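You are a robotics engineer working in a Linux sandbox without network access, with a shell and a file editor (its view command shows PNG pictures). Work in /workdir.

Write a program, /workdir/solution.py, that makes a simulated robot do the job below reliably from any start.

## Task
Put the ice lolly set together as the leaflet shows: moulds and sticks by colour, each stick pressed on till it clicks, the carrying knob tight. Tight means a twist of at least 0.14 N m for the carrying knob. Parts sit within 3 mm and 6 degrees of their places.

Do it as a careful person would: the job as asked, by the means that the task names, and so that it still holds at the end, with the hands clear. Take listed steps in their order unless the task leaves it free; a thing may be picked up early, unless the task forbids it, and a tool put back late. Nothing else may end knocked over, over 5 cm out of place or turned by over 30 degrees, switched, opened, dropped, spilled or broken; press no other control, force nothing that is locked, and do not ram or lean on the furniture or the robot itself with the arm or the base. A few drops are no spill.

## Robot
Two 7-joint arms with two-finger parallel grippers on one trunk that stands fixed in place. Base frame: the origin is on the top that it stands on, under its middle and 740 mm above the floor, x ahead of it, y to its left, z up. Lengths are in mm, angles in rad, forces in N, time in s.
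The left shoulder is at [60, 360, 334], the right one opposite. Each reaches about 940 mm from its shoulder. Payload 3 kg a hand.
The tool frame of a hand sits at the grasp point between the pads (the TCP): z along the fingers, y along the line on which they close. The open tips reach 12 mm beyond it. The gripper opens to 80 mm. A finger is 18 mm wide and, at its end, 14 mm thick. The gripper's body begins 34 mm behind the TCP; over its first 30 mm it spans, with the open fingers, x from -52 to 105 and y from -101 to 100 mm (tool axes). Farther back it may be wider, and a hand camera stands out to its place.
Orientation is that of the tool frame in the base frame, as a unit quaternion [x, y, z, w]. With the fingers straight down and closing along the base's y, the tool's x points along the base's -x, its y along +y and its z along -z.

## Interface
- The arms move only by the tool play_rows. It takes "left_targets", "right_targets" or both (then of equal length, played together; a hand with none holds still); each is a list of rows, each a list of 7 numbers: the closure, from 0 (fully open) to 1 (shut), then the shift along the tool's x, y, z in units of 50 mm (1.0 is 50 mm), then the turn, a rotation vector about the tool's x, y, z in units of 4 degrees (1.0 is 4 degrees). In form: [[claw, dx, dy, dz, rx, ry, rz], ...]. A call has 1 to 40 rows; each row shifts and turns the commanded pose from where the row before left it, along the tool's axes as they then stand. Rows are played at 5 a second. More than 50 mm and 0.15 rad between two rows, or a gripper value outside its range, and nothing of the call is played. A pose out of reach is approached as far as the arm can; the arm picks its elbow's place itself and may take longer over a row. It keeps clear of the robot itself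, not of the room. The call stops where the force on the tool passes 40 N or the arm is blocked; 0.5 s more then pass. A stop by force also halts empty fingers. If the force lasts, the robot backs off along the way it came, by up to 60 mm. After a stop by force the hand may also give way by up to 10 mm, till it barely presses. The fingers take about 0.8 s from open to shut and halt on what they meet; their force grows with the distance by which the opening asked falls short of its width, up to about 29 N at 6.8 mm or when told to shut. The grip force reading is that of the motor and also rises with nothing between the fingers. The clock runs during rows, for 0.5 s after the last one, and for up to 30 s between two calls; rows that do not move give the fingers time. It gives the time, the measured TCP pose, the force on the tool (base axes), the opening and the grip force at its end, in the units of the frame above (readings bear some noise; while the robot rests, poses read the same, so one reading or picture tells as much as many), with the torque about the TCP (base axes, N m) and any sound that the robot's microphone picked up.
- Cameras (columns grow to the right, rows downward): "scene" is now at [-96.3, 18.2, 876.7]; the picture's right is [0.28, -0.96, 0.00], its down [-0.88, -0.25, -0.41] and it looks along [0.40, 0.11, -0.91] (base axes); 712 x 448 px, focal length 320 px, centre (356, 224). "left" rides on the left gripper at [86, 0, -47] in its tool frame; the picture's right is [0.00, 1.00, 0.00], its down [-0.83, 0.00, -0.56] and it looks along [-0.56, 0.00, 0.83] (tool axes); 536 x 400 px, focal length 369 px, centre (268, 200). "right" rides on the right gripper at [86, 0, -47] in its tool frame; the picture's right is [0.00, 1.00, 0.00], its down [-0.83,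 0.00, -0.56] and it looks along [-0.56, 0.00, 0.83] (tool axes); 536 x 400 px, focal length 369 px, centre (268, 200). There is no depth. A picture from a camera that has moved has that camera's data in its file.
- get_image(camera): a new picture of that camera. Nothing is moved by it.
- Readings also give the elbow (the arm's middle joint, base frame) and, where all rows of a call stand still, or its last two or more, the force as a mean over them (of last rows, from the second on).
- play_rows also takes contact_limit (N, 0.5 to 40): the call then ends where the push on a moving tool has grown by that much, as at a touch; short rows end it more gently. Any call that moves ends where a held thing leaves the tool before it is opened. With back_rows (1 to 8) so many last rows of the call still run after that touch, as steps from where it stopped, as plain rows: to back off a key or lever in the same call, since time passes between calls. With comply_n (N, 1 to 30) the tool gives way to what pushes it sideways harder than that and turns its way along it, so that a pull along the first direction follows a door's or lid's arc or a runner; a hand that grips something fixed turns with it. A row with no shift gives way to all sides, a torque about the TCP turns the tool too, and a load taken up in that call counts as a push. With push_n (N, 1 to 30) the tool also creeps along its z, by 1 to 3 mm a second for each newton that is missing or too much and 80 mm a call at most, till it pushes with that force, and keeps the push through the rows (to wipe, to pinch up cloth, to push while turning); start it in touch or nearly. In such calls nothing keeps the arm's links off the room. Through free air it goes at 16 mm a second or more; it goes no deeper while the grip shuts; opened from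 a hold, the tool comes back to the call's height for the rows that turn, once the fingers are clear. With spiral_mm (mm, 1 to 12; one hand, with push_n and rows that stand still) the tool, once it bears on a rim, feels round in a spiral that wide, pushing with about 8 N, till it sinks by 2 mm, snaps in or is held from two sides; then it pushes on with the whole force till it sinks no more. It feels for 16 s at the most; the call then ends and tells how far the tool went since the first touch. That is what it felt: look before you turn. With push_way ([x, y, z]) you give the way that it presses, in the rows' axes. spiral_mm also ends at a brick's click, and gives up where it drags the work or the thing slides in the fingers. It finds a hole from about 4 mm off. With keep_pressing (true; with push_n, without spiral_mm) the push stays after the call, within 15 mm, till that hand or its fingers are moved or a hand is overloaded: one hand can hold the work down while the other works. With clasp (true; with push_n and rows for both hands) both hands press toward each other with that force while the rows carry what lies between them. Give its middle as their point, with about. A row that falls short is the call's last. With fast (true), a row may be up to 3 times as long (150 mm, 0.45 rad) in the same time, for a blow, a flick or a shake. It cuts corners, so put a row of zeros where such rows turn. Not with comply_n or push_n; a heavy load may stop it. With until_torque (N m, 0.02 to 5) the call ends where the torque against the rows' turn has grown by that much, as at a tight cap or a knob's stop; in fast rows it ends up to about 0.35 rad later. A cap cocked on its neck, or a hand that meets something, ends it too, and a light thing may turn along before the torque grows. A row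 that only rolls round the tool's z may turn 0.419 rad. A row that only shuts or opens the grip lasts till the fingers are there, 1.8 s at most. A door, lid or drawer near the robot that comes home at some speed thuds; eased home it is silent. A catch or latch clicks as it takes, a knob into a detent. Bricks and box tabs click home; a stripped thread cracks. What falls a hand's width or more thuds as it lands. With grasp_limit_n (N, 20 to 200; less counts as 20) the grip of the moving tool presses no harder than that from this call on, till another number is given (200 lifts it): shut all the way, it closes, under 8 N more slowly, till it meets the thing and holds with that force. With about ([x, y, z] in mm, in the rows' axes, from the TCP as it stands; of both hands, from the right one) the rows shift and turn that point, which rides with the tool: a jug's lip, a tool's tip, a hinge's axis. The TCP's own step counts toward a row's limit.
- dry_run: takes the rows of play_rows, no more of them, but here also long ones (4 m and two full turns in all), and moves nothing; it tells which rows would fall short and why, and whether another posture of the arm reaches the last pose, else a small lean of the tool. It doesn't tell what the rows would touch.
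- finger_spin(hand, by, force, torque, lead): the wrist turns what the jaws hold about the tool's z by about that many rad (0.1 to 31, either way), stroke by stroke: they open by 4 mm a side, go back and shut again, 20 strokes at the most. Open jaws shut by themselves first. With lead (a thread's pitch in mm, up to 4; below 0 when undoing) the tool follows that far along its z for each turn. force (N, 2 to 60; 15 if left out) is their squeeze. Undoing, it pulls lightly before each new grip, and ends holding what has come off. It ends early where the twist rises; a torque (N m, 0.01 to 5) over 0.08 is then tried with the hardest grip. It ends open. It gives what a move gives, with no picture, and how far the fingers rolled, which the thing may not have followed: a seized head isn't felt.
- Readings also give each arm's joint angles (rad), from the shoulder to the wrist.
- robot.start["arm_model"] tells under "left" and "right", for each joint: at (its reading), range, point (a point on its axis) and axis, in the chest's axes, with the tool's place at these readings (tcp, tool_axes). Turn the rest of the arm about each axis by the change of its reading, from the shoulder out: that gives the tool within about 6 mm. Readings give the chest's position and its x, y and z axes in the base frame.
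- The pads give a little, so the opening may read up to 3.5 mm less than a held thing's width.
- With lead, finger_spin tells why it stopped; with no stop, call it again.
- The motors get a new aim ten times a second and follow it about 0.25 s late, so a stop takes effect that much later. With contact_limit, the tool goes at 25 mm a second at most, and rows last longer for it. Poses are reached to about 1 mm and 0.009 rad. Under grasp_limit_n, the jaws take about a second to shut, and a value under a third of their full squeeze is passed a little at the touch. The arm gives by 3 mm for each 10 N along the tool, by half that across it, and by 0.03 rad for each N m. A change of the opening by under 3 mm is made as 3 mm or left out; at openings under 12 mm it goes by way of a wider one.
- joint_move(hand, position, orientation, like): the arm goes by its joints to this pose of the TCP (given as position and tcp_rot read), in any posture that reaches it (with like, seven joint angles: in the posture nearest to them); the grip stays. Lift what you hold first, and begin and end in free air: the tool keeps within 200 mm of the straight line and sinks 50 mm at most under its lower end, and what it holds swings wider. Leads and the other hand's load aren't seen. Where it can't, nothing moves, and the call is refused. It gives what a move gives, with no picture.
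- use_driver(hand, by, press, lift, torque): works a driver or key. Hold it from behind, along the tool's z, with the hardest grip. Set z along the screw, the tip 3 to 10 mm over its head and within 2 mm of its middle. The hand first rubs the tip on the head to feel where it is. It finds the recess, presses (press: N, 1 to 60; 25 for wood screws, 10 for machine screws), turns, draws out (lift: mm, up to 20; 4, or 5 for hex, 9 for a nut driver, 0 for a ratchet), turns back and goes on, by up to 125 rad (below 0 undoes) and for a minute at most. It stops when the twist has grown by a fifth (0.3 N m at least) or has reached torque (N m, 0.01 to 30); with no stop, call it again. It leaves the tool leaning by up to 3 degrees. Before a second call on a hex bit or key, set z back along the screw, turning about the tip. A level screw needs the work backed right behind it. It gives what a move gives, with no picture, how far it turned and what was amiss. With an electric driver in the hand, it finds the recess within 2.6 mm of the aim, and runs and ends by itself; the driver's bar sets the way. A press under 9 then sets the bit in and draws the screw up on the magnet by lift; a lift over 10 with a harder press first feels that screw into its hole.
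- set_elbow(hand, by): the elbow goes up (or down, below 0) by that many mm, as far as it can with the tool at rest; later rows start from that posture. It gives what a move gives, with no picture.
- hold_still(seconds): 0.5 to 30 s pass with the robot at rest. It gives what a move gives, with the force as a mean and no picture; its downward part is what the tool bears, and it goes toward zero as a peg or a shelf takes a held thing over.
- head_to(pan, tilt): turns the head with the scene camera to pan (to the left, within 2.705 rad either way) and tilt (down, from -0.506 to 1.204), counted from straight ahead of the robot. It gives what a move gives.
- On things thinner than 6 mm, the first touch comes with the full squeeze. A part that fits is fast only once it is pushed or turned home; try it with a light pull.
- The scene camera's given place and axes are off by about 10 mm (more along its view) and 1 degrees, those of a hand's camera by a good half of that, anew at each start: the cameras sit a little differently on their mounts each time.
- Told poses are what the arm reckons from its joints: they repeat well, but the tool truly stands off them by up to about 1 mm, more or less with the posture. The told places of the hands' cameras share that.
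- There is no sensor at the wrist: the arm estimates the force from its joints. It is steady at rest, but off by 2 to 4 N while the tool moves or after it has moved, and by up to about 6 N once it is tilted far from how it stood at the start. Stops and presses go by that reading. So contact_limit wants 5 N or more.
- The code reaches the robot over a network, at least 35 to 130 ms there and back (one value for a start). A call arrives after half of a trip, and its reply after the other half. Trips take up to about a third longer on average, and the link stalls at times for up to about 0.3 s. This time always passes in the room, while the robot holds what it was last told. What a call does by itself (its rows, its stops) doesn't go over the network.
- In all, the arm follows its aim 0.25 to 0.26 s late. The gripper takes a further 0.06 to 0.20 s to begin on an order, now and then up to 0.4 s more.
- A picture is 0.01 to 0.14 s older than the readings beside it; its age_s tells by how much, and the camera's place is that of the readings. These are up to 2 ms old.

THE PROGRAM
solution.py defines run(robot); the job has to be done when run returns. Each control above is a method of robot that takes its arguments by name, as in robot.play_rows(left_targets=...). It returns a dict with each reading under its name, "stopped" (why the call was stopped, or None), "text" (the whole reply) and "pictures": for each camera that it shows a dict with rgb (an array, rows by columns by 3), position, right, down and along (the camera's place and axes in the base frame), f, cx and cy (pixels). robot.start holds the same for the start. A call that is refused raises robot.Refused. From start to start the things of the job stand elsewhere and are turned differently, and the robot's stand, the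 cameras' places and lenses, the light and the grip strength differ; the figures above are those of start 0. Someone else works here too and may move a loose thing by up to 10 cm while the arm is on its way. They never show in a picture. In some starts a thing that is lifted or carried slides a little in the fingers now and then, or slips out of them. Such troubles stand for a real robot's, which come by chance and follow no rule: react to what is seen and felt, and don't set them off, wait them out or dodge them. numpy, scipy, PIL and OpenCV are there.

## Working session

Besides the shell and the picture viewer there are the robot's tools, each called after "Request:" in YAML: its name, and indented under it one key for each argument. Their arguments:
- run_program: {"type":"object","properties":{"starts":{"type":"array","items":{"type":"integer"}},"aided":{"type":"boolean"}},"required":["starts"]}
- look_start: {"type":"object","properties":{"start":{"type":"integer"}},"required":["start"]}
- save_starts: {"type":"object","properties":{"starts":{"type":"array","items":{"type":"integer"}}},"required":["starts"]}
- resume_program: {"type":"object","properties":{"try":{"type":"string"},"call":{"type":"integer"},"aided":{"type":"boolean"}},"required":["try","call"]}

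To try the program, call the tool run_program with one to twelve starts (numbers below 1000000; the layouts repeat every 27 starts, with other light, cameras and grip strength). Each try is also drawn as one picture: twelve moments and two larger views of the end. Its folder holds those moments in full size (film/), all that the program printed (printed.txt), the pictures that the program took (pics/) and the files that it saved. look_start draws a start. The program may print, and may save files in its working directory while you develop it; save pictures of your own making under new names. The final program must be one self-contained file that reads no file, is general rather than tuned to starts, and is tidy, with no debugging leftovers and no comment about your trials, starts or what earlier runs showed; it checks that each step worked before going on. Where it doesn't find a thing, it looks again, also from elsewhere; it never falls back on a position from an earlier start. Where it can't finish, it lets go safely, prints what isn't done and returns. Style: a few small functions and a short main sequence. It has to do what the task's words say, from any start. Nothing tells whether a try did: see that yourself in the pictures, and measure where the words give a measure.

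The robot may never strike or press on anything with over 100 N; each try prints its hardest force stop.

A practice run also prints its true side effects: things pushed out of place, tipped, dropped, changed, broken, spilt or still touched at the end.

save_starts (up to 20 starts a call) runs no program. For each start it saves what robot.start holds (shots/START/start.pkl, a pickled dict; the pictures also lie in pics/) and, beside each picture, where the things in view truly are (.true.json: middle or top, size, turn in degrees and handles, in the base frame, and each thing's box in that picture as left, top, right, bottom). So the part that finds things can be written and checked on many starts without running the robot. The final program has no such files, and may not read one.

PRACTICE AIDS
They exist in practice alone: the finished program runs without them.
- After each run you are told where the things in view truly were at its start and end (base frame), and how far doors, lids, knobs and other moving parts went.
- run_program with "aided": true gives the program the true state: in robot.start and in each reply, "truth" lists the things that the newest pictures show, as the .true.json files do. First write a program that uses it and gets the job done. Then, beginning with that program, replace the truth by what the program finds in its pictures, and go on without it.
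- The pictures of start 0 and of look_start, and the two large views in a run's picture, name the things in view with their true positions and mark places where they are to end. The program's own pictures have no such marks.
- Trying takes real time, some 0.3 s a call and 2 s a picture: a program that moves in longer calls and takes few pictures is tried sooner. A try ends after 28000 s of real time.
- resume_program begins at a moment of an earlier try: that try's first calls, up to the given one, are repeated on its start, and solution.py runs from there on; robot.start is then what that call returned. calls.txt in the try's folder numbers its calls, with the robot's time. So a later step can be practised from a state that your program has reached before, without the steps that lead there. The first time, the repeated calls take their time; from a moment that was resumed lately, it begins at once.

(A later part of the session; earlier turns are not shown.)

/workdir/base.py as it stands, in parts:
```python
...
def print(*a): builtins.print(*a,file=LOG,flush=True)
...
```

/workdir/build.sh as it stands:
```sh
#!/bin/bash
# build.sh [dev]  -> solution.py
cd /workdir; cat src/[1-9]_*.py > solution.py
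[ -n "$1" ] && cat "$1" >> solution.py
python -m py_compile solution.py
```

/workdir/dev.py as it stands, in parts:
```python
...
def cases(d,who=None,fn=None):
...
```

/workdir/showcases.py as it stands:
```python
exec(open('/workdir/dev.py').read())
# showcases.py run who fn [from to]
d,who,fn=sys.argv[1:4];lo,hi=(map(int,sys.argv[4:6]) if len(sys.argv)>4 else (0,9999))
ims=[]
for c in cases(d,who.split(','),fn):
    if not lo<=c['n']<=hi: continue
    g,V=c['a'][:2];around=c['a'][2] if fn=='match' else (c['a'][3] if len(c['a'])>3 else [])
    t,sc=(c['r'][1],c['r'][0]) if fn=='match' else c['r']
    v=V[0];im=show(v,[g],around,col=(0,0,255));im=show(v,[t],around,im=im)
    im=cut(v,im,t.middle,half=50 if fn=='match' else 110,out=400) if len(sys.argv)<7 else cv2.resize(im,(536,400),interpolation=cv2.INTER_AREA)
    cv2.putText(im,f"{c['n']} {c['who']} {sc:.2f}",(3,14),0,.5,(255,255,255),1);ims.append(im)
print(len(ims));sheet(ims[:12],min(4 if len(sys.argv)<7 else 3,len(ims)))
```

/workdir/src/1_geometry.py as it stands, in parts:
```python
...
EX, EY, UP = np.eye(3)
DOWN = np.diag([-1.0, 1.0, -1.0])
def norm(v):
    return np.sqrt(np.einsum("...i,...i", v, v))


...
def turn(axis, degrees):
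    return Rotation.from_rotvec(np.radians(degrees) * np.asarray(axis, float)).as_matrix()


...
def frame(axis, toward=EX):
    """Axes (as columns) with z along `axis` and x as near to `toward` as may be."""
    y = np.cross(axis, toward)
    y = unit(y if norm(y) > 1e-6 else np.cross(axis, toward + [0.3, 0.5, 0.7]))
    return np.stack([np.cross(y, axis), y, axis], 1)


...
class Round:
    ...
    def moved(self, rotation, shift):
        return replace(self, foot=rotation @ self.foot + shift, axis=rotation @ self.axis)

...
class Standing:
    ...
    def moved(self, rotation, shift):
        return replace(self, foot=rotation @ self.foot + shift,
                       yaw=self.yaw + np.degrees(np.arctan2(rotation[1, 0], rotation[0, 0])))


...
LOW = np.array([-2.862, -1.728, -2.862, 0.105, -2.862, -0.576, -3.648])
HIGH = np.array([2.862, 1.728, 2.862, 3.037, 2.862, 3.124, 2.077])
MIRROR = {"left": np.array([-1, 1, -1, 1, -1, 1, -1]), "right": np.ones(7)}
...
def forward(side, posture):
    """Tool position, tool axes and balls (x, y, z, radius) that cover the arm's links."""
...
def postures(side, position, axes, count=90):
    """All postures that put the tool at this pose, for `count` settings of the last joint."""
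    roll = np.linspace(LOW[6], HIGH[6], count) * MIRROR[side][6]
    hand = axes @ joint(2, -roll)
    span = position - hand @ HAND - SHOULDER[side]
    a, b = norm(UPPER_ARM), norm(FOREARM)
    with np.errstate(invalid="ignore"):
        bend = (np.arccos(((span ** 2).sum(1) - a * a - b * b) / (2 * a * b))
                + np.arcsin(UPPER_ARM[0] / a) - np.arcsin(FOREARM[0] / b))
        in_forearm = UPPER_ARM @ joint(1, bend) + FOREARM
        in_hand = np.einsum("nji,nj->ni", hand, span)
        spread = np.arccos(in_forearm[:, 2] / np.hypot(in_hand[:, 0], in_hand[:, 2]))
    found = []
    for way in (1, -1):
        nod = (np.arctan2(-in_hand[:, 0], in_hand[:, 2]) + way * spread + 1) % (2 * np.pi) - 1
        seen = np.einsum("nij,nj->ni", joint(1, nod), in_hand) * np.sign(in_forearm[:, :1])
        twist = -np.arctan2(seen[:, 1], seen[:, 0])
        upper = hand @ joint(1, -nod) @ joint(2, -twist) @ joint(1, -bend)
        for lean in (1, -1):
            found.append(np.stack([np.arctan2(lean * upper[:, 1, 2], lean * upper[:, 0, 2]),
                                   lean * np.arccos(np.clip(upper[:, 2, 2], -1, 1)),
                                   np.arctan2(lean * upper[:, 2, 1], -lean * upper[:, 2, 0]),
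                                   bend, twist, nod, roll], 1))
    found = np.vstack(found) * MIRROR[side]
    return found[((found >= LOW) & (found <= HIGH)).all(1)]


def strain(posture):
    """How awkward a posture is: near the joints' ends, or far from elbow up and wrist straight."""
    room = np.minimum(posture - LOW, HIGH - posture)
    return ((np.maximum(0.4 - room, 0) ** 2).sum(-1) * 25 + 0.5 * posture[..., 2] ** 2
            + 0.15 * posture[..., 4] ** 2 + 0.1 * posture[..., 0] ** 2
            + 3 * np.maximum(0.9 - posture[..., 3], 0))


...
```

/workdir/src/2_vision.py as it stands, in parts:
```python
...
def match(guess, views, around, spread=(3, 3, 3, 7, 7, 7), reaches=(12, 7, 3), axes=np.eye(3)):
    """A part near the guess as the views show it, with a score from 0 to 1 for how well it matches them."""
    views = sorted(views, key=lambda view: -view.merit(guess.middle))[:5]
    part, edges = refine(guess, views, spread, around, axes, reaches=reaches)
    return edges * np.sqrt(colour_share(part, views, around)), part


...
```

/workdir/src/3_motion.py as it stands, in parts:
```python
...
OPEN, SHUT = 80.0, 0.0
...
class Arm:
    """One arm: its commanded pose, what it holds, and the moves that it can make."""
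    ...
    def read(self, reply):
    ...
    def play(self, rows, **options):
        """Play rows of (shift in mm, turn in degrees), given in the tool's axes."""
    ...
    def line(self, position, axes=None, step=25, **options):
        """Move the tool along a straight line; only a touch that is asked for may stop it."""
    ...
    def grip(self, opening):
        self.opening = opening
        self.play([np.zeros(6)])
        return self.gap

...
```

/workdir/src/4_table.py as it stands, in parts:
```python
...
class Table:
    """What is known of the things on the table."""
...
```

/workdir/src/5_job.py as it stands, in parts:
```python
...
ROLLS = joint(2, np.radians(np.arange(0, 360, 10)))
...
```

```bash
cd /workdir && python showcases.py 023_start9 see_again match 260 400 full && cp v/a.png v/b.png; grep -v find_block runs/023_start21/log.txt | cut -c1-230 | grep -n -i -B3 -A8 "white" | sed -n '1,110p'
```

```text
8
51-[ 96   175] press -> True foot z 15.2 
52-[ 99   178] see_stand -> [206.1  71.4   0.9] 281.5 | err [0.1 1.4] 0.5 edges 0.46 
53-[ 99   178] check_seat -> True score 0.53 yellow mould mid [218.8  10.6  51.1] tilt 0.9 | err [0.8 0.6 1.1] true tilt 0 
54:[ 99   178] advance ======== ('mould', 'white')
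55-[ 99   178] choose_grasp -> right h66 pitch -30 d0 open 55 cost 5.6 z [-3.8  3.3 -8.7] (3s)
56:[102   184] !! see_again the white mould is not where it was
57-[119   210] take_stock -> missing [] stand [205.5  71.3   0. ] 281.5 | err [-0.5  1.3] 0.5 
58-      carrying knob [358.2 343.7  31.7] 81
59-      red stick [ 185.2 -290.3   22.9] 120
60:      white stick [ 329.7 -241.5   44.4] 9 (13s)
61:[119   210] advance ======== ('mould', 'white')
62-[119   210] choose_grasp -> right h66 pitch 30 d0 open 55 cost 5.5 z [-4.5 -1.6 -8.8] (2s)
63:[122   229] see_again -> white mould mid [214.5 291.3  42.4] tilt 0.0 | err [1.5 1.3 0.4] true tilt 0 score 0.57 
64-[125   234] close_on -> gap 36.0 at [214.4 291.5  71.3] 
65:[128   238] see_held -> held [-33.2   0.2  57.4] [ 28.4   0.4 -49.8] scores 0.25 0.25 white mould mid [147.   91.2 188.1] tilt 0.3 | err [2.  1.2 1.1] true tilt 0 
66-[128   238] see_stand -> [206.9  71.6   0.1] 281.4 | err [0.9 1.6] 0.4 edges 0.47 
67:[130   244] see_held -> held [-32.6   0.   57.5] [ 28.1   0.5 -49.9] scores 0.22 0.22 white mould mid [147.5  91.2  87.4] tilt 0.5 | err [1.5 1.2 1.4] true tilt 0 
68-[130   244] see_stand -> [207.2  71.4  -0.4] 281.6 | err [1.2 1.4] 0.6 edges 0.55 
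69-[133   249]     play_rows right {'push_n': 8} [148.5  90.4  79.2] gap 36.0 F [-0.4 -2.3  8. ]  
70-[133   249] press -> True foot z 13.1 
71-[136   252] see_stand -> [207.1  71.4   0.5] 281.1 | err [1.1 1.4] 0.1 edges 0.54 
72:[136   252] check_seat -> True score 0.40 white mould mid [148.5  91.3  49.9] tilt 0.5 | err [ 1.5  1.3 -0.1] true tilt 0 
73-[136   252] advance ======== ('mould', 'red')
74-[136   252] choose_grasp -> right h66 pitch 30 d0 open 55 cost 4.9 z [-4.7 -1.  -8.8] (4s)
75-[139   260] see_again -> red mould mid [293.2 295.   41. ] tilt 5.2 | err [ 0.2  4.  -1. ] true tilt 0 score 0.74 
76-[142   265] close_on -> gap 36.6 at [294.4 291.8  69.4] 
77-[145   270] see_held -> held [-32.8  -0.2  57.1] [ 28.8   0.6 -49.5] scores 0.41 0.42 red mould mid [160.8  30.8 187.9] tilt 0.5 | err [ 1.8 -0.2 -0.1] true tilt 1 
78-[145   270] see_stand -> [207.   71.    0.1] 281.3 | err [1. 1.] 0.3 edges 0.56 
79-[147   275] see_held -> held [-32.4   0.2  57.3] [ 28.5   0.6 -49.7] scores 0.43 0.43 red mould mid [160.3  30.5  87.3] tilt 0.5 | err [1.3 0.5 0.3] true tilt 0 
80-[147   275] see_stand -> [207.5  70.7   0.4] 281.2 | err [1.5 0.7] 0.2 edges 0.48 
--
130-[223   396] press -> True foot z 47.6 
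131-[226   399] see_stand -> [205.1  71.7   0.7] 281.5 | err [-0.9  1.7] 0.5 edges 0.51 
132-[226   399] check_seat -> True score 0.53 yellow stick mid [218.2  10.5  86.1] tilt 0.8 | err [0.2 1.5 3.1] true tilt 0 
133:[226   399] advance ======== ('stick', 'white')
134:[230   404] see_again -> white stick mid [ 327.9 -238.4   45.6] tilt 3.2 | err [-2.1  1.6 -0.4] true tilt 0 score 0.44 
135-[230   404] choose_grasp -> right h64 pitch 30 d0 open 33 cost 4.7 z [-5.1 -1.6 -8.4] (4s)
136:[234   416] see_again -> white stick mid [ 330.8 -239.1   47.8] tilt 0.0 | err [0.8 0.9 1.8] true tilt 0 score 0.50 
137-[237   421] close_on -> gap 14.9 at [ 331.2 -239.3   73.8] 
138:[241   426] see_held -> held [-33.1   0.2  55.1] [ 29.6   0.2 -49.1] scores 0.30 0.32 white stick mid [147.1  92.2 187.3] tilt 1.3 | err [1.1 1.2 1.3] true tilt 0 
139-[241   426] see_stand -> [207.6  70.9   0.6] 280.9 | err [1.6 0.9] -0.1 edges 0.43 
140:[243   429] see_held -> held [-33.3   0.4  54.9] [ 30.5   0.4 -48.5] scores 0.28 0.29 white stick mid [149.   90.7 140. ] tilt 1.4 | err [1.  0.7 1. ] true tilt 1 
141-[243   429] see_stand -> [207.8  71.   -0.1] 281.1 | err [1.8 1. ] 0.1 edges 0.47 
142-[246   435]     play_rows right {'push_n': 8} [151.6  90.9 110.8] gap 14.9 F [ 0.7 -1.4  9.2]  snap
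143-[246   435] press -> True foot z 46.6 
144-[249   438] see_stand -> [207.4  71.1  -0.3] 281.3 | err [1.4 1.1] 0.3 edges 0.53 
145:[249   438] check_seat -> False score 0.52 white stick mid [148.4  91.2  87.3] tilt 0.3 | err [1.4 1.2 4.3] true tilt 0 
146:[249   438] advance ======== ('stick', 'white')
147-[249   438] choose_grasp -> right h64 pitch 30 d0 open 33 cost 4.7 z [-4.9 -0.9 -8.7] (4s)
148:[252   444] see_again -> white stick mid [148.1  91.3  87.1] tilt 0.0 | err [1.1 1.3 4.1] true tilt 0 score 0.53 
149-[255   448] close_on -> gap 15.2 at [147.6  91.2 111.2] 
150-[256   450]     play_rows right {'push_n': 14} [148.3  91.8 111.1] gap 15.2 F [ 0.1 -1.6 12.7]  
151-[256   450] press -> True foot z 49.3 
152-[257   452]     play_rows right {'push_n': 20} [148.7  92.  111. ] gap 15.2 F [-0.7 -2.3 18.4]  
153-[257   452] press -> True foot z 49.2 
154-[258   454]     play_rows right {'push_n': 26} [148.9  92.5 111.1] gap 15.2 F [-0.5 -3.2 25.8]  
155-[258   454] press -> True foot z 49.3 
156-[259   457]     play_rows right {'push_n': 20} [148.7  92.5 111.2] gap 15.2 F [ 0.6 -2.5 20.3]  
157-[259   457] press -> True foot z 49.4 
158-[262   460] see_stand -> [207.4  71.3  -0.5] 281.2 | err [1.4 1.3] 0.2 edges 0.53 
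159:[262   460] check_seat -> False score 0.54 white stick mid [148.2  91.4  86.9] tilt 0.2 | err [1.2 1.4 3.9] true tilt 0 
160:[262   460] advance ======== ('stick', 'white')
161-[262   460] choose_grasp -> right h64 pitch 30 d0 open 33 cost 4.7 z [-4.9 -0.9 -8.7] (4s)
162:[265   466] see_again -> white stick mid [148.   91.3  87.3] tilt 0.0 | err [1.  1.3 4.3] true tilt 0 score 0.53 
163-[268   470] close_on -> gap 15.2 at [147.8  92.  113.6] 
164-[269   473]     play_rows right {'push_n': 14} [148.2  92.3 113.2] gap 15.2 F [-0.9 -1.5 12.4]  
165-[269   473] press -> True foot z 49.2 
166-[270   475]     play_rows right {'push_n': 20} [148.8  92.7 113.2] gap 15.2 F [-0.7 -2.6 17.7]  
167-[270   475] press -> True foot z 49.2 
168-[271   477]     play_rows right {'push_n': 26} [149.6  93.5 112.7] gap 15.2 F [-0.8 -4.8 25.3]  
169-[271   477] press -> True foot z 48.7 
170-[272   479]     play_rows right {'push_n': 20} [149.5  93.4 112.7] gap 15.2 F [-0.1 -4.  20.4]  
171-[272   479] press -> True foot z 48.7 
172-[275   483] see_stand -> [207.5  71.6  -0.3] 281.2 | err [1.5 1.6] 0.2 edges 0.53 
173:[275   483] check_seat -> False score 0.54 white stick mid [148.3  91.7  87.1] tilt 0.2 | err [1.3 1.7 4.1] true tilt 0 
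174:[275   483] advance ======== ('stick', 'white')
175-[275   483] choose_grasp -> right h64 pitch 30 d0 open 33 cost 4.7 z [-4.9 -0.9 -8.7] (3s)
176:[278   488] see_again -> white stick mid [148.   91.4  87. ] tilt 0.0 | err [1.  1.4 4. ] true tilt 0 score 0.54 
177-[281   493] close_on -> gap 15.2 at [147.5  91.8 112.9] 
178-[282   495]     play_rows right {'push_n': 14} [148.7  92.3 112.2] gap 15.2 F [ 0.  -1.7 11.5]  
179-[282   495] press -> True foot z 48.6 
180-[283   497]     play_rows right {'push_n': 20} [149.   93.  112.1] gap 15.2 F [-1.1 -3.9 19.8]  
181-[283   497] press -> True foot z 48.5 
182-[284   499]     play_rows right {'push_n': 26} [150.1  93.5 109.7] gap 15.2 F [-1.3 -5.2 25.1]  
183-[284   499] press -> True foot z 46.1 
184-[285   502]     play_rows right {'push_n': 20} [150.   93.4 109.8] gap 15.2 F [-0.6 -4.2 19.7]  
185-[285   502] press -> True foot z 46.2 
186-[288   505] see_stand -> [207.5  71.5  -0.4] 281.1 | err [1.5 0.5] 0.1 edges 0.53 
187:[288   505] check_seat -> False score 0.50 white stick mid [148.2  91.6  86.9] tilt 0.6 | err [1.2 0.6 3.9] true tilt 0 
188:[288   505] !! assemble the white stick will not go home
189:[305   532] take_stock -> missing [('stick', 'white')] stand [205.9  71.8   0. ] 281.3 | err [-0.1  0.8] 0.3 
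190-      carrying knob [356.9 347.9  32.2] 81
191-      red stick [ 186.1 -290.4   23.5] 119 (7s)
192:[320   556] take_stock -> missing [('stick', 'white')] stand [205.8  71.8   0. ] 281.3 | err [-0.2  0.8] 0.3 
193-      carrying knob [356.8 347.8  31.4] 81
194-      red stick [ 186.1 -290.3   23.1] 119 (9s)
195:[320   556] advance ======== ('stick', 'white')
196:[320   556] !! advance the white stick is nowhere to be seen
197:[335   585] take_stock -> missing [('stick', 'white')] stand [205.7  71.8   0. ] 281.3 | err [-0.3  0.8] 0.3 
198-      carrying knob [356.7 347.8  32. ] 81
199-      red stick [ 185.5 -290.4   23.1] 120 (8s)
200:[350   609] take_stock -> missing [('stick', 'white')] stand [205.7  71.8   0. ] 281.3 | err [-0.3  0.8] 0.3 
201-      red stick [ 186.  -290.4   22.9] 119
202-      carrying knob [356.7 347.7  32.2] 81 (9s)
203:[350   609] advance ======== ('stick', 'white')
204:[350   609] !! advance the white stick is nowhere to be seen
205-[351   620] end, cpu 116
```

View /workdir/v/b.png

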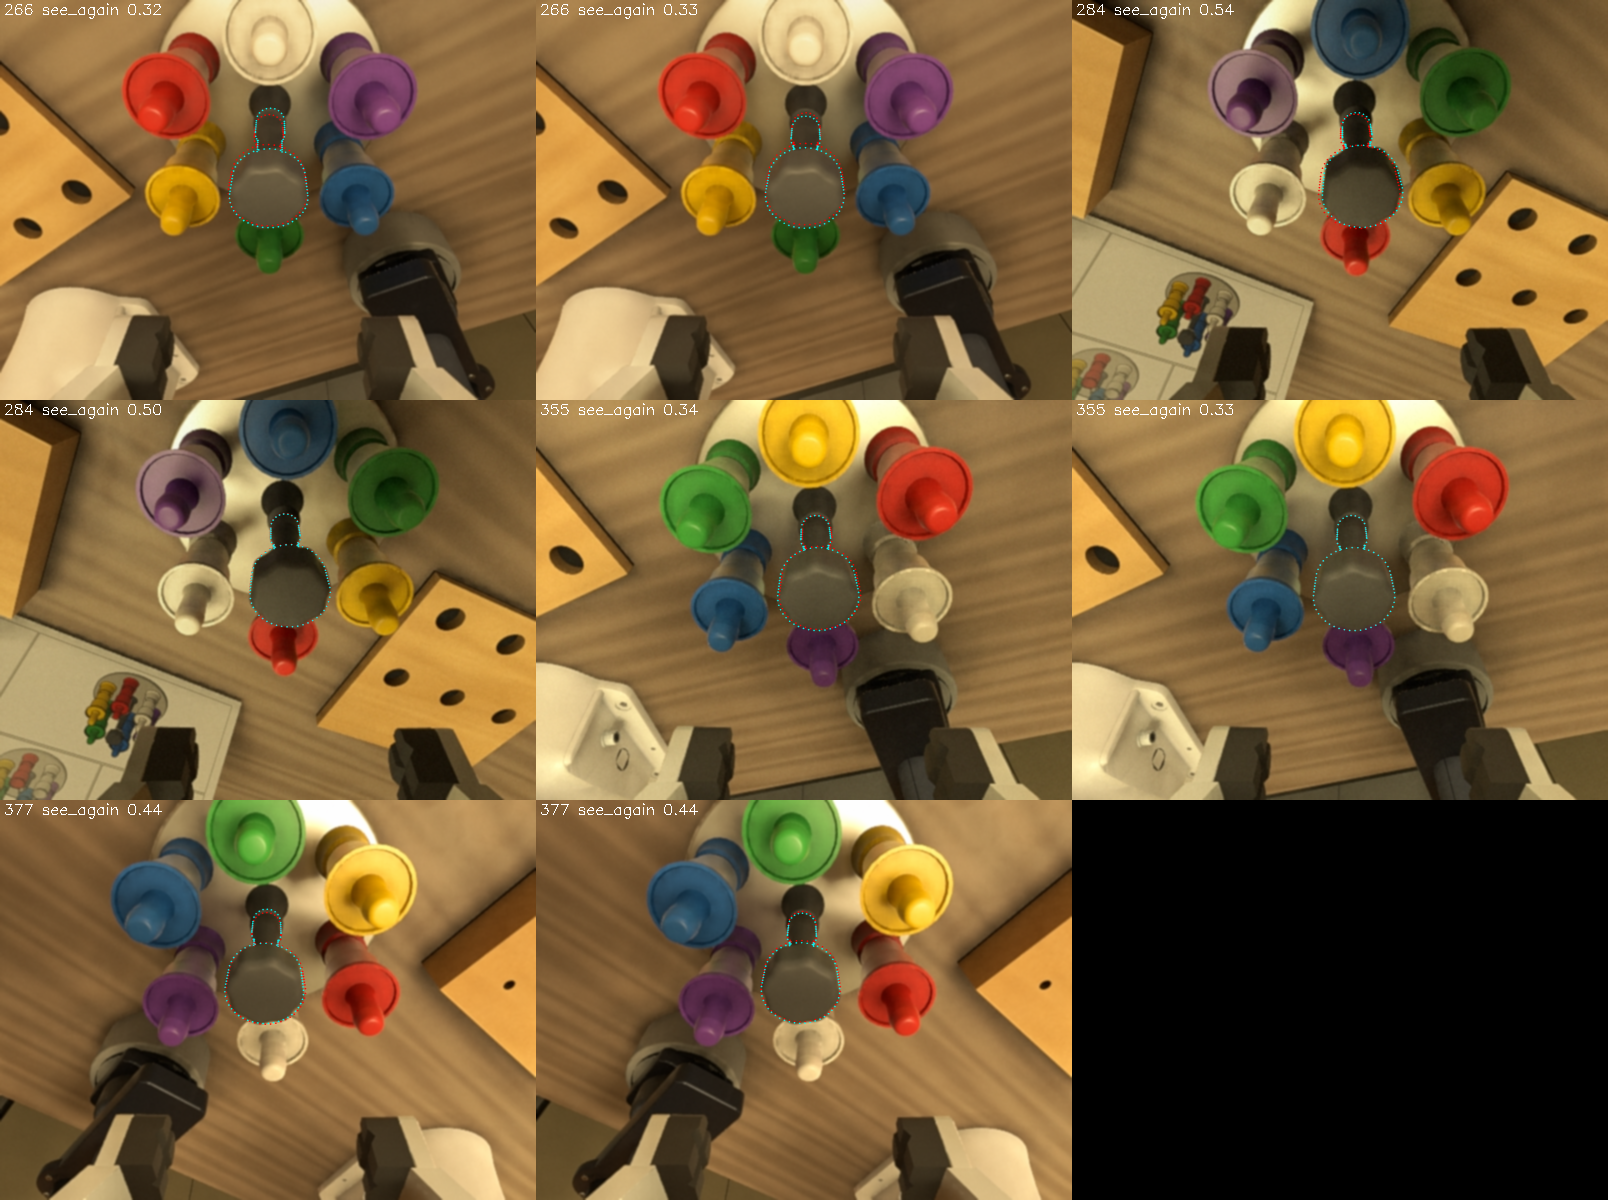

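View /workdir/runs/023_start9/film.png

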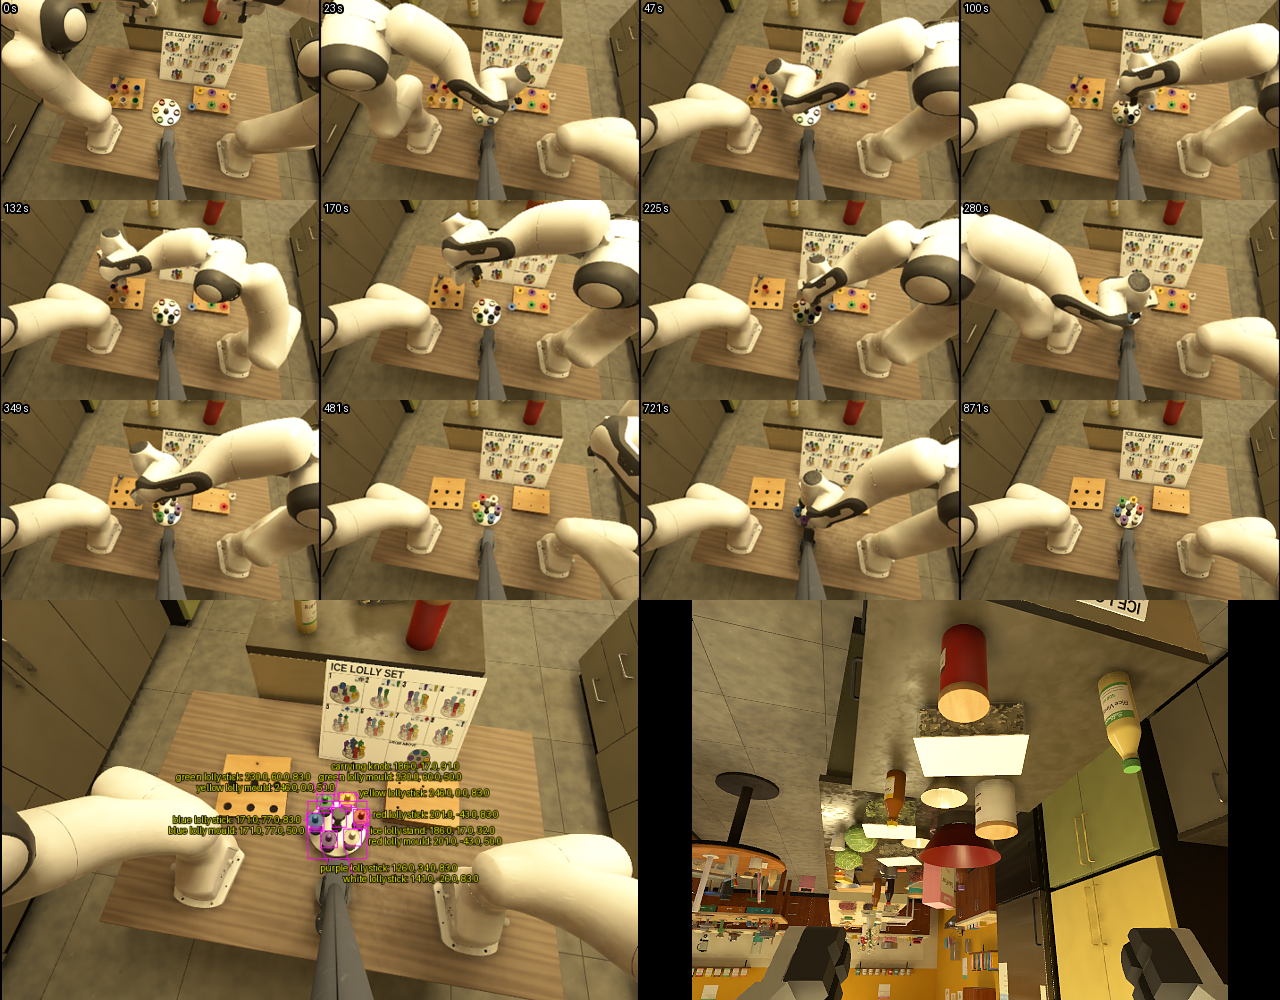

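```bash
cd /workdir && cat > exp_spin.py <<'E'

np.set_printoptions(precision=2,suppress=True,linewidth=200)
def run(robot):
    table=Table();arms=L,R=Arm(robot,'left',table),Arm(robot,'right',table);L.other,R.other=R,L
    arm=R;s=arm.side
    def yaw():
        r=robot.get_image(camera=s);T=r['truth']['things'] if isinstance(r['truth'],dict) else r['truth']
        return [(t['yaw'],t['centre']) for t in T if t['name'] in('ice lolly stand','carrying knob')]
    print(arm.posture,yaw())
    for _ in range(2):
        r=arm.read(robot.finger_spin(hand=s,by=4.6,force=15,torque=0.12,lead=1.25));arm.position,arm.axes=arm.measured
        print(r['fingers rolled'],r['strokes'],r['stopped'],arm.measured[0],arm.axes[:,2],arm.posture,yaw())
    arm.opening=arm.gap;p=arm.position;A=arm.axes
    for a in (-60,-120,-60,0,60,120):
        arm.line(p,A@turn(UP,a));print(a,arm.measured[0],arm.measured[1][:,2],arm.posture,arm.force,yaw()[:1])
E
./build.sh exp_spin.py; python showcases.py 023_start21 see_again,check_seat match 100 104 full; cp v/a.png v/b.png;  python showcases.py 023_start21 see_again,check_seat match 226 253; python - <<'E'
import cv2,numpy as np
a=cv2.imread('/workdir/v/a.png');b=cv2.imread('/workdir/v/b.png');w=max(a.shape[1],b.shape[1])
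cv2.imwrite('/workdir/v/a.png',np.vstack([np.pad(i,((0,0),(0,w-i.shape[1]),(0,0))) for i in (b,a)]))
E
```

```text
2
8
```

Request:
resume_program:
  try: "runs/023_start9"
  call: 287
  aided: true

```text
start 9: the program ran to its end; ended at 563 s after 17 calls; force stops 0; side effects: none; picture: runs/024_start9/film.png
truly, at the start (base frame, mm): ice lolly stand middle [196.0, 32.0, 32.0], turned 92.0 degrees; red lolly mould middle [286.0, 289.0, 42.0], turned -85.0 degrees; yellow lolly mould middle [200.0, 352.0, 42.0], turned -85.0 degrees; green lolly mould middle [213.0, 212.0, 42.0], turned -85.0 degrees; blue lolly mould middle [292.0, 220.0, 42.0], turned -85.0 degrees; purple lolly mould middle [279.0, 359.0, 42.0], turned -85.0 degrees; white lolly mould middle [206.0, 282.0, 42.0], turned -85.0 degrees; red lolly stick middle [263.0, -289.0, 46.0], turned -90.0 degrees; yellow lolly stick middle [343.0, -149.0, 46.0], turned -90.0 degrees; green lolly stick middle [263.0, -219.0, 46.0], turned -90.0 degrees; blue lolly stick middle [235.0, -110.0, 46.0], turned -113.0 degrees; purple lolly stick middle [343.0, -219.0, 46.0], turned -90.0 degrees; white lolly stick middle [337.0, -334.0, 44.0], turned -28.0 degrees; carrying knob middle [343.0, 351.0, 31.0], turned 162.0 degrees; rice vinegar bottle middle [750.0, 200.0, 320.0], turned -11.0 degrees; bread crumbs canister middle [750.0, -150.0, 285.0], turned 19.0 degrees
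truly, at the end (base frame, mm): ice lolly stand middle [192.0, 23.0, 32.0], turned 66.0 degrees; red lolly mould middle [254.0, 29.0, 50.0], turned -169.0 degrees; yellow lolly mould middle [217.0, 80.0, 50.0], turned -70.0 degrees; green lolly mould middle [156.0, 73.0, 50.0], turned -21.0 degrees; blue lolly mould middle [131.0, 16.0, 50.0], turned -70.0 degrees; purple lolly mould middle [167.0, -34.0, 50.0], turned -61.0 degrees; white lolly mould middle [228.0, -27.0, 50.0], turned -66.0 degrees; red lolly stick middle [254.0, 29.0, 83.0], turned -95.0 degrees; yellow lolly stick middle [217.0, 80.0, 83.0], turned -95.0 degrees; green lolly stick middle [156.0, 73.0, 83.0], turned 136.0 degrees; blue lolly stick middle [131.0, 16.0, 83.0], turned -168.0 degrees; purple lolly stick middle [167.0, -34.0, 83.0], turned -94.0 degrees; white lolly stick middle [228.0, -27.0, 83.0], turned -62.0 degrees; carrying knob middle [192.0, 23.0, 97.0], turned 169.0 degrees; stick holder middle [303.0, -219.0, 22.0], turned -90.0 degrees; mould holder middle [281.0, 289.0, 15.0], turned -85.0 degrees
[-0.34  0.33  1.46  2.65 -0.64  0.55  1.16] [(90.0, [197.0, 29.0, 32.0]), (-23.0, [197.0, 29.0, 99.0])]
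4.608 4 None [195.2  27.  131.5] [ 0.01 -0.   -1.  ] [-0.39  0.52  1.49  2.63 -0.91  0.68 -0.32] [(84.0, [195.0, 27.0, 32.0]), (72.0, [195.0, 27.0, 98.0])]
4.608 3 None [193.9  24.7 131.4] [ 0.01  0.   -1.  ] [-0.05 -0.02  1.29  2.71  0.02  0.43  0.48] [(66.0, [192.0, 23.0, 32.0]), (169.0, [192.0, 23.0, 97.0])]
-60 [194.   25.5 130.7] [ 0. -0. -1.] [ 0.01 -0.    1.23  2.7  -0.    0.44 -0.56] [1.6 0.7 1.2] [(66.0, [192.0, 23.0, 32.0])]
-120 [194.4  25.4 130.8] [ 0.01 -0.   -1.  ] [ 0.05 -0.    1.19  2.7  -0.01  0.44 -1.59] [ 2.4 -0.6 -0.8] [(66.0, [192.0, 23.0, 32.0])]
-60 [194.1  25.  130.9] [ 0.  0. -1.] [ 0.07 -0.01  1.17  2.71  0.01  0.44 -0.56] [ 0.9  0.1 -1. ] [(66.0, [192.0, 23.0, 32.0])]
0 [194.1  24.6 131.2] [ 0.01 -0.   -1.  ] [ 0.08 -0.01  1.16  2.71  0.    0.44  0.5 ] [-1.  -0.9  0.1] [(66.0, [192.0, 23.0, 32.0])]
60 [194.   24.8 131.5] [ 0.01 -0.   -1.  ] [ 0.08 -0.01  1.16  2.71  0.01  0.44  1.54] [0.  1.  2.1] [(66.0, [192.0, 23.0, 32.0])]
120 [194.   24.9 131.6] [ 0.  0. -1.] [-0.28 -0.38  1.64  2.66  0.74  0.58  2.07] [0.4 0.1 0.2] [(66.0, [192.0, 23.0, 32.0])]
```

View /workdir/v/a.png

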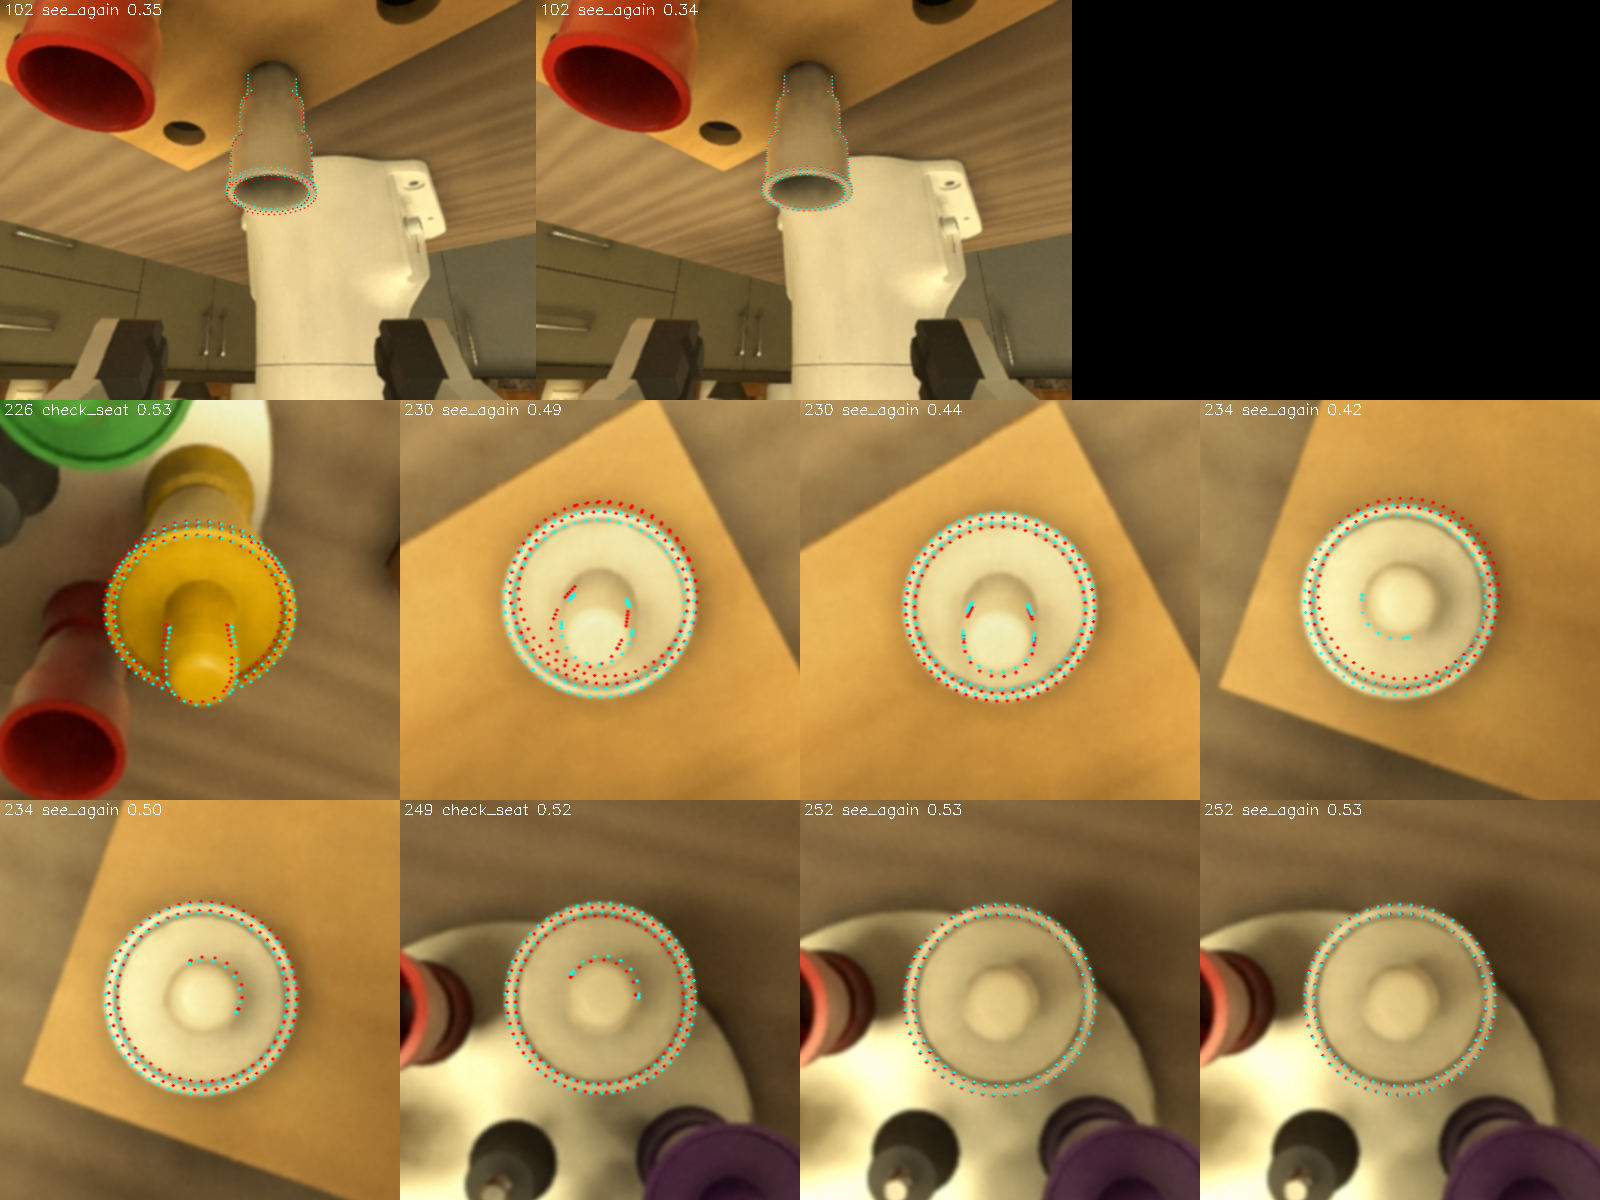

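```bash
cd /workdir && cat > exp_spin.py <<'E'

np.set_printoptions(precision=2,suppress=True,linewidth=200)
def run(robot):
    table=Table();arms=L,R=Arm(robot,'left',table),Arm(robot,'right',table);L.other,R.other=R,L
    arm=R;s=arm.side
    def yaw():
        r=robot.get_image(camera=s);T=r['truth']['things'] if isinstance(r['truth'],dict) else r['truth']
        return [(t['yaw'],t['centre']) for t in T if t['name'] in('ice lolly stand','carrying knob')]
    print(arm.posture,yaw())
    arm.grip(52)
    for _ in range(2):
        arm.line(arm.position,arm.axes@turn(UP,np.degrees(((LOW[6]+HIGH[6])/2-arm.posture[6])*MIRROR[s][6])));print(arm.posture,yaw())
    for by in (4.6,4.6,14,14):
        r=arm.read(robot.finger_spin(hand=s,by=by,force=15,torque=0.12,lead=1.25));arm.position,arm.axes=arm.measured
        print(r['fingers rolled'],r['strokes'],r['stopped'],arm.measured[0],arm.axes[:,2],arm.posture,yaw())
E
./build.sh exp_spin.py
```

```text
(no output)
```

Request:
resume_program:
  try: "runs/023_start9"
  call: 287
  aided: true

```text
start 9: the program ran to its end; ended at 666 s after 14 calls; force stops 0; side effects: none; picture: runs/025_start9/film.png
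truly, at the start (base frame, mm): ice lolly stand middle [196.0, 32.0, 32.0], turned 92.0 degrees; red lolly mould middle [286.0, 289.0, 42.0], turned -85.0 degrees; yellow lolly mould middle [200.0, 352.0, 42.0], turned -85.0 degrees; green lolly mould middle [213.0, 212.0, 42.0], turned -85.0 degrees; blue lolly mould middle [292.0, 220.0, 42.0], turned -85.0 degrees; purple lolly mould middle [279.0, 359.0, 42.0], turned -85.0 degrees; white lolly mould middle [206.0, 282.0, 42.0], turned -85.0 degrees; red lolly stick middle [263.0, -289.0, 46.0], turned -90.0 degrees; yellow lolly stick middle [343.0, -149.0, 46.0], turned -90.0 degrees; green lolly stick middle [263.0, -219.0, 46.0], turned -90.0 degrees; blue lolly stick middle [235.0, -110.0, 46.0], turned -113.0 degrees; purple lolly stick middle [343.0, -219.0, 46.0], turned -90.0 degrees; white lolly stick middle [337.0, -334.0, 44.0], turned -28.0 degrees; carrying knob middle [343.0, 351.0, 31.0], turned 162.0 degrees; rice vinegar bottle middle [750.0, 200.0, 320.0], turned -11.0 degrees; bread crumbs canister middle [750.0, -150.0, 285.0], turned 19.0 degrees
truly, at the end (base frame, mm): ice lolly stand middle [184.0, 16.0, 32.0], turned 47.0 degrees; red lolly mould middle [245.0, 2.0, 50.0], turned 172.0 degrees; yellow lolly mould middle [227.0, 62.0, 50.0], turned -90.0 degrees; green lolly mould middle [166.0, 75.0, 50.0], turned -40.0 degrees; blue lolly mould middle [124.0, 30.0, 50.0], turned -90.0 degrees; white lolly mould middle [202.0, -43.0, 50.0], turned -85.0 degrees; red lolly stick middle [245.0, 2.0, 83.0], turned -114.0 degrees; yellow lolly stick middle [227.0, 62.0, 83.0], turned -114.0 degrees; green lolly stick middle [166.0, 75.0, 83.0], turned 116.0 degrees; blue lolly stick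 middle [124.0, 30.0, 83.0], turned 173.0 degrees; purple lolly stick middle [142.0, -29.0, 83.0], turned -113.0 degrees; white lolly stick middle [202.0, -43.0, 83.0], turned -81.0 degrees; carrying knob middle [184.0, 16.0, 92.0], turned 51.0 degrees; stick holder middle [303.0, -219.0, 22.0], turned -90.0 degrees; mould holder middle [281.0, 289.0, 15.0], turned -85.0 degrees; ice lolly set leaflet middle [510.0, -101.0, 133.0], turned -90.0 degrees
[-0.34  0.33  1.46  2.65 -0.64  0.55  1.16] [(90.0, [197.0, 29.0, 32.0]), (-23.0, [197.0, 29.0, 99.0])]
[-0.39  0.73  1.49  2.59 -1.09  0.84 -0.5 ] [(90.0, [197.0, 29.0, 32.0]), (-23.0, [197.0, 29.0, 99.0])]
[-0.4   0.77  1.49  2.59 -1.13  0.88 -0.77] [(90.0, [197.0, 29.0, 32.0]), (-23.0, [197.0, 29.0, 99.0])]
4.608 3 None [196.8  29.3 130.7] [-0. -0. -1.] [-0.33  0.29  1.46  2.65 -0.6   0.54  0.1 ] [(88.0, [197.0, 29.0, 32.0]), (88.0, [197.0, 29.0, 98.0])]
4.608 3 None [193.8  28.1 131.4] [-0. -0. -1.] [-0.14  0.01  1.38  2.7  -0.02  0.44  1.17] [(82.0, [193.0, 27.0, 32.0]), (-175.0, [193.0, 27.0, 97.0])]
13.998 6 None [185.9  18.7 127.9] [-0.01 -0.   -1.  ] [ 0.39 -0.02  0.86  2.73  0.05  0.43 -0.85] [(49.0, [186.0, 19.0, 32.0]), (118.0, [186.0, 19.0, 94.0])]
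13.998 6 None [184.6  16.1 126.9] [-0.01 -0.   -1.  ] [ 0.53 -0.02  0.73  2.73  0.07  0.43  0.32] [(47.0, [184.0, 16.0, 32.0]), (51.0, [184.0, 16.0, 92.0])]
```

```bash
cd /workdir && cat > exp_spin.py <<'E'

np.set_printoptions(precision=2,suppress=True,linewidth=200)
def run(robot):
    table=Table();arms=L,R=Arm(robot,'left',table),Arm(robot,'right',table);L.other,R.other=R,L
    arm=R;s=arm.side
    def yaw():
        r=robot.get_image(camera=s);T=r['truth']['things'] if isinstance(r['truth'],dict) else r['truth']
        return [(t['yaw'],t['centre']) for t in T if t['name'] in('ice lolly stand','carrying knob')]
    centre=arm.position.copy()
    for i in range(13):
        arm.grip(50)
        back=np.degrees(((LOW[6]+HIGH[6])/2-arm.posture[6])*MIRROR[s][6])-110
        for _ in range(2): arm.line(centre,frame(-UP,arm.axes@turn(UP,back/2)@EX))
        arm.grip(SHUT);A=arm.axes
        r=arm.play([[0,0,1.25*6/360,0,0,6]]*36,until_torque=0.12)
        centre=centre-UP*0.75
        print(r['t'],str(r['stopped'])[:30],arm.measured[0],arm.posture,yaw())
        if r['stopped'] and i>6: break
E
./build.sh exp_spin.py
```

```text
(no output)
```

Request:
resume_program:
  try: "runs/023_start9"
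  call: 287
  aided: true

```text
start 9: the program ran to its end; ended at 635 s after 54 calls; force stops 0; side effects: il handle is still touched; picture: runs/026_start9/film.png
truly, at the start (base frame, mm): ice lolly stand middle [196.0, 32.0, 32.0], turned 92.0 degrees; red lolly mould middle [286.0, 289.0, 42.0], turned -85.0 degrees; yellow lolly mould middle [200.0, 352.0, 42.0], turned -85.0 degrees; green lolly mould middle [213.0, 212.0, 42.0], turned -85.0 degrees; blue lolly mould middle [292.0, 220.0, 42.0], turned -85.0 degrees; purple lolly mould middle [279.0, 359.0, 42.0], turned -85.0 degrees; white lolly mould middle [206.0, 282.0, 42.0], turned -85.0 degrees; red lolly stick middle [263.0, -289.0, 46.0], turned -90.0 degrees; yellow lolly stick middle [343.0, -149.0, 46.0], turned -90.0 degrees; green lolly stick middle [263.0, -219.0, 46.0], turned -90.0 degrees; blue lolly stick middle [235.0, -110.0, 46.0], turned -113.0 degrees; purple lolly stick middle [343.0, -219.0, 46.0], turned -90.0 degrees; white lolly stick middle [337.0, -334.0, 44.0], turned -28.0 degrees; carrying knob middle [343.0, 351.0, 31.0], turned 162.0 degrees; rice vinegar bottle middle [750.0, 200.0, 320.0], turned -11.0 degrees; bread crumbs canister middle [750.0, -150.0, 285.0], turned 19.0 degrees
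truly, at the end (base frame, mm): ice lolly stand middle [199.0, 32.0, 32.0], turned 77.0 degrees; red lolly mould middle [259.0, 50.0, 50.0], turned -157.0 degrees; green lolly mould middle [154.0, 73.0, 50.0], turned -10.0 degrees; blue lolly mould middle [140.0, 13.0, 50.0], turned -59.0 degrees; purple lolly mould middle [186.0, -29.0, 50.0], turned -49.0 degrees; white lolly mould middle [244.0, -10.0, 50.0], turned -54.0 degrees; red lolly stick middle [259.0, 50.0, 83.0], turned -83.0 degrees; yellow lolly stick middle [213.0, 92.0, 83.0], turned -84.0 degrees; green lolly stick middle [154.0, 73.0, 83.0], turned 147.0 degrees; blue lolly stick middle [140.0, 13.0, 83.0], turned -157.0 degrees; purple lolly stick middle [186.0, -29.0, 83.0], turned -83.0 degrees; white lolly stick middle [244.0, -10.0, 83.0], turned -51.0 degrees; carrying knob middle [199.0, 32.0, 95.0], turned -141.0 degrees; stick holder middle [303.0, -219.0, 22.0], turned -90.0 degrees; mould holder middle [281.0, 289.0, 15.0], turned -85.0 degrees; ice lolly set leaflet middle [510.0, -101.0, 133.0], turned -90.0 degrees
517.5 None [199.4  29.7 131.1] [-0.35  0.35  1.46  2.65 -0.69  0.56  1.09] [(88.0, [200.0, 30.0, 32.0]), (121.0, [200.0, 30.0, 98.0])]
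537.5 None [198.9  29.8 130.7] [-0.35  0.37  1.46  2.64 -0.72  0.58  1.09] [(87.0, [198.0, 29.0, 32.0]), (-95.0, [198.0, 29.0, 97.0])]
558.9 None [198.2  30.8 130.8] [-0.34  0.38  1.46  2.64 -0.74  0.59  1.08] [(84.0, [199.0, 31.0, 32.0]), (49.0, [199.0, 31.0, 96.0])]
572.0 stopped in row 3 (right hand): [198.4  29.9 130.9] [-0.41  1.    1.52  2.57 -1.28  1.07 -2.16] [(84.0, [199.0, 31.0, 32.0]), (36.0, [199.0, 31.0, 96.0])]
585.8 None [198.5  29.7 127.4] [-0.34  0.47  1.44  2.62 -0.86  0.64  0.82] [(81.0, [198.0, 29.0, 32.0]), (180.0, [198.0, 29.0, 96.0])]
601.6 stopped in row 12 (right hand) [199.4  29.  128.3] [-0.4   0.9   1.5   2.58 -1.22  0.98 -1.32] [(81.0, [198.0, 29.0, 32.0]), (112.0, [198.0, 29.0, 95.0])]
609.6 stopped in row 5 (right hand): [198.4  30.1 126.3] [-0.4   1.01  1.5   2.57 -1.3   1.07 -2.35] [(81.0, [198.0, 29.0, 32.0]), (94.0, [198.0, 29.0, 95.0])]
622.8 None [198.6  30.2 125.4] [-0.33  0.47  1.43  2.62 -0.87  0.63  0.82] [(77.0, [199.0, 32.0, 32.0]), (-122.0, [199.0, 32.0, 95.0])]
634.7 stopped in row 5 (right hand): [198.4  30.1 126. ] [-0.4   1.    1.5   2.57 -1.29  1.06 -2.13] [(77.0, [199.0, 32.0, 32.0]), (-141.0, [199.0, 32.0, 95.0])]
```

```bash
cd /workdir && python - <<'E'
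s=open('src/1_geometry.py').read()
s=s.replace('''    found = np.vstack(found) * MIRROR[side]
''','''    found = np.vstack(found)
    swivel, lean, twist = found[:, :3].T
    # With the upper arm about upright, the first and the third joint turn about one axis; the first is to do it.
    upright = (abs(lean) < 0.25) & (abs(lean * np.sin(twist)) < 0.02)
    in_plane = np.stack([(swivel + twist + np.pi) % (2 * np.pi) - np.pi, lean * np.cos(twist), 0 * twist], 1)
    found[upright, :3] = in_plane[upright]
    found *= MIRROR[side]
''')
open('src/1_geometry.py','w').write(s)
E
cat > /tmp/fs.py <<'E'
exec(open('/workdir/dev.py').read())
A=frame(-UP)@ROLLS if 0 else None
for yaw in (0,40,80):
    p=postures('right',np.array([198,29,131.]),turn(UP,yaw)@DOWN);q=p[strain(p).argmin()];print(q,strain(p).min(),forward('right',q)[0])
rng=np.random.default_rng(1);out={}
for d in ('021_start11','021_start15','021_start18','023_start9','023_start21','023_start18','023_start0'):
    for c in cases(d,['see_again'],'match'):
        g,V,around,spread,reaches=c['a']
        if reaches!=(24,9,3): continue
        k=(g.kind,g.colour if g.colour in('white','grey') else 'col');o=out.setdefault(k,dict(t=[],far=[],near=[]))
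        o['t'].append(c['r'][0]);true=c['r'][1]
        if k[1]=='col' and rng.random()<.8: continue
        for name,dist in (('far',55),('far',70),('far',90),('near',12),('near',20),('near',30)):
            a=rng.random()*6.28;h=true.moved(np.eye(3),dist*np.array([np.cos(a),np.sin(a),0]))
            s,p=match(h,V,around,spread,reaches)
            if norm(p.middle-true.middle)>4: o[name].append(s)
for k,o in out.items(): print(k,'true',np.sort(o['t'])[:6],len(o['t']),'far',np.sort(o['far'])[::-1][:5],'near',np.sort(o['near'])[::-1][:6])
E
python /tmp/fs.py
```

```text
[ 1.23  0.01  0.    2.69 -0.02  0.44  1.24] 0.21739255295204585 [199.24  28.56 131.  ]
[ 1.23  0.01  0.    2.69 -0.    0.44  0.53] 0.218017820921464 [198.16  28.94 131.  ]
[ 1.23  0.01  0.    2.69  0.01  0.44 -0.17] 0.21861461154118672 [197.08  29.32 131.  ]
('mould', 'col') true [0.49 0.51 0.51 0.51 0.51 0.52] 42 far [0.12 0.08 0.01 0.01 0.  ] near [0.49 0.4  0.3  0.3  0.19 0.18]
('mould', 'white') true [0.35 0.45 0.46 0.46 0.51 0.56] 8 far [0.08 0.08 0.07 0.06 0.06] near [0.57 0.35 0.21 0.17 0.13 0.08]
('stick', 'col') true [0.48 0.48 0.49 0.49 0.49 0.49] 37 far [0.02 0.02 0.02 0.01 0.  ] near [0.21 0.14 0.09 0.09 0.08 0.06]
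('stick', 'white') true [0.42 0.49 0.52 0.53 0.53 0.54] 12 far [0.14 0.12 0.09 0.09 0.07] near [0.16 0.15 0.15 0.13 0.13 0.12]
('knob', 'grey') true [0.32 0.34 0.37 0.44 0.44 0.47] 15 far [0.15 0.14 0.14 0.14 0.14] near [0.4  0.24 0.24 0.22 0.19 0.19]
```

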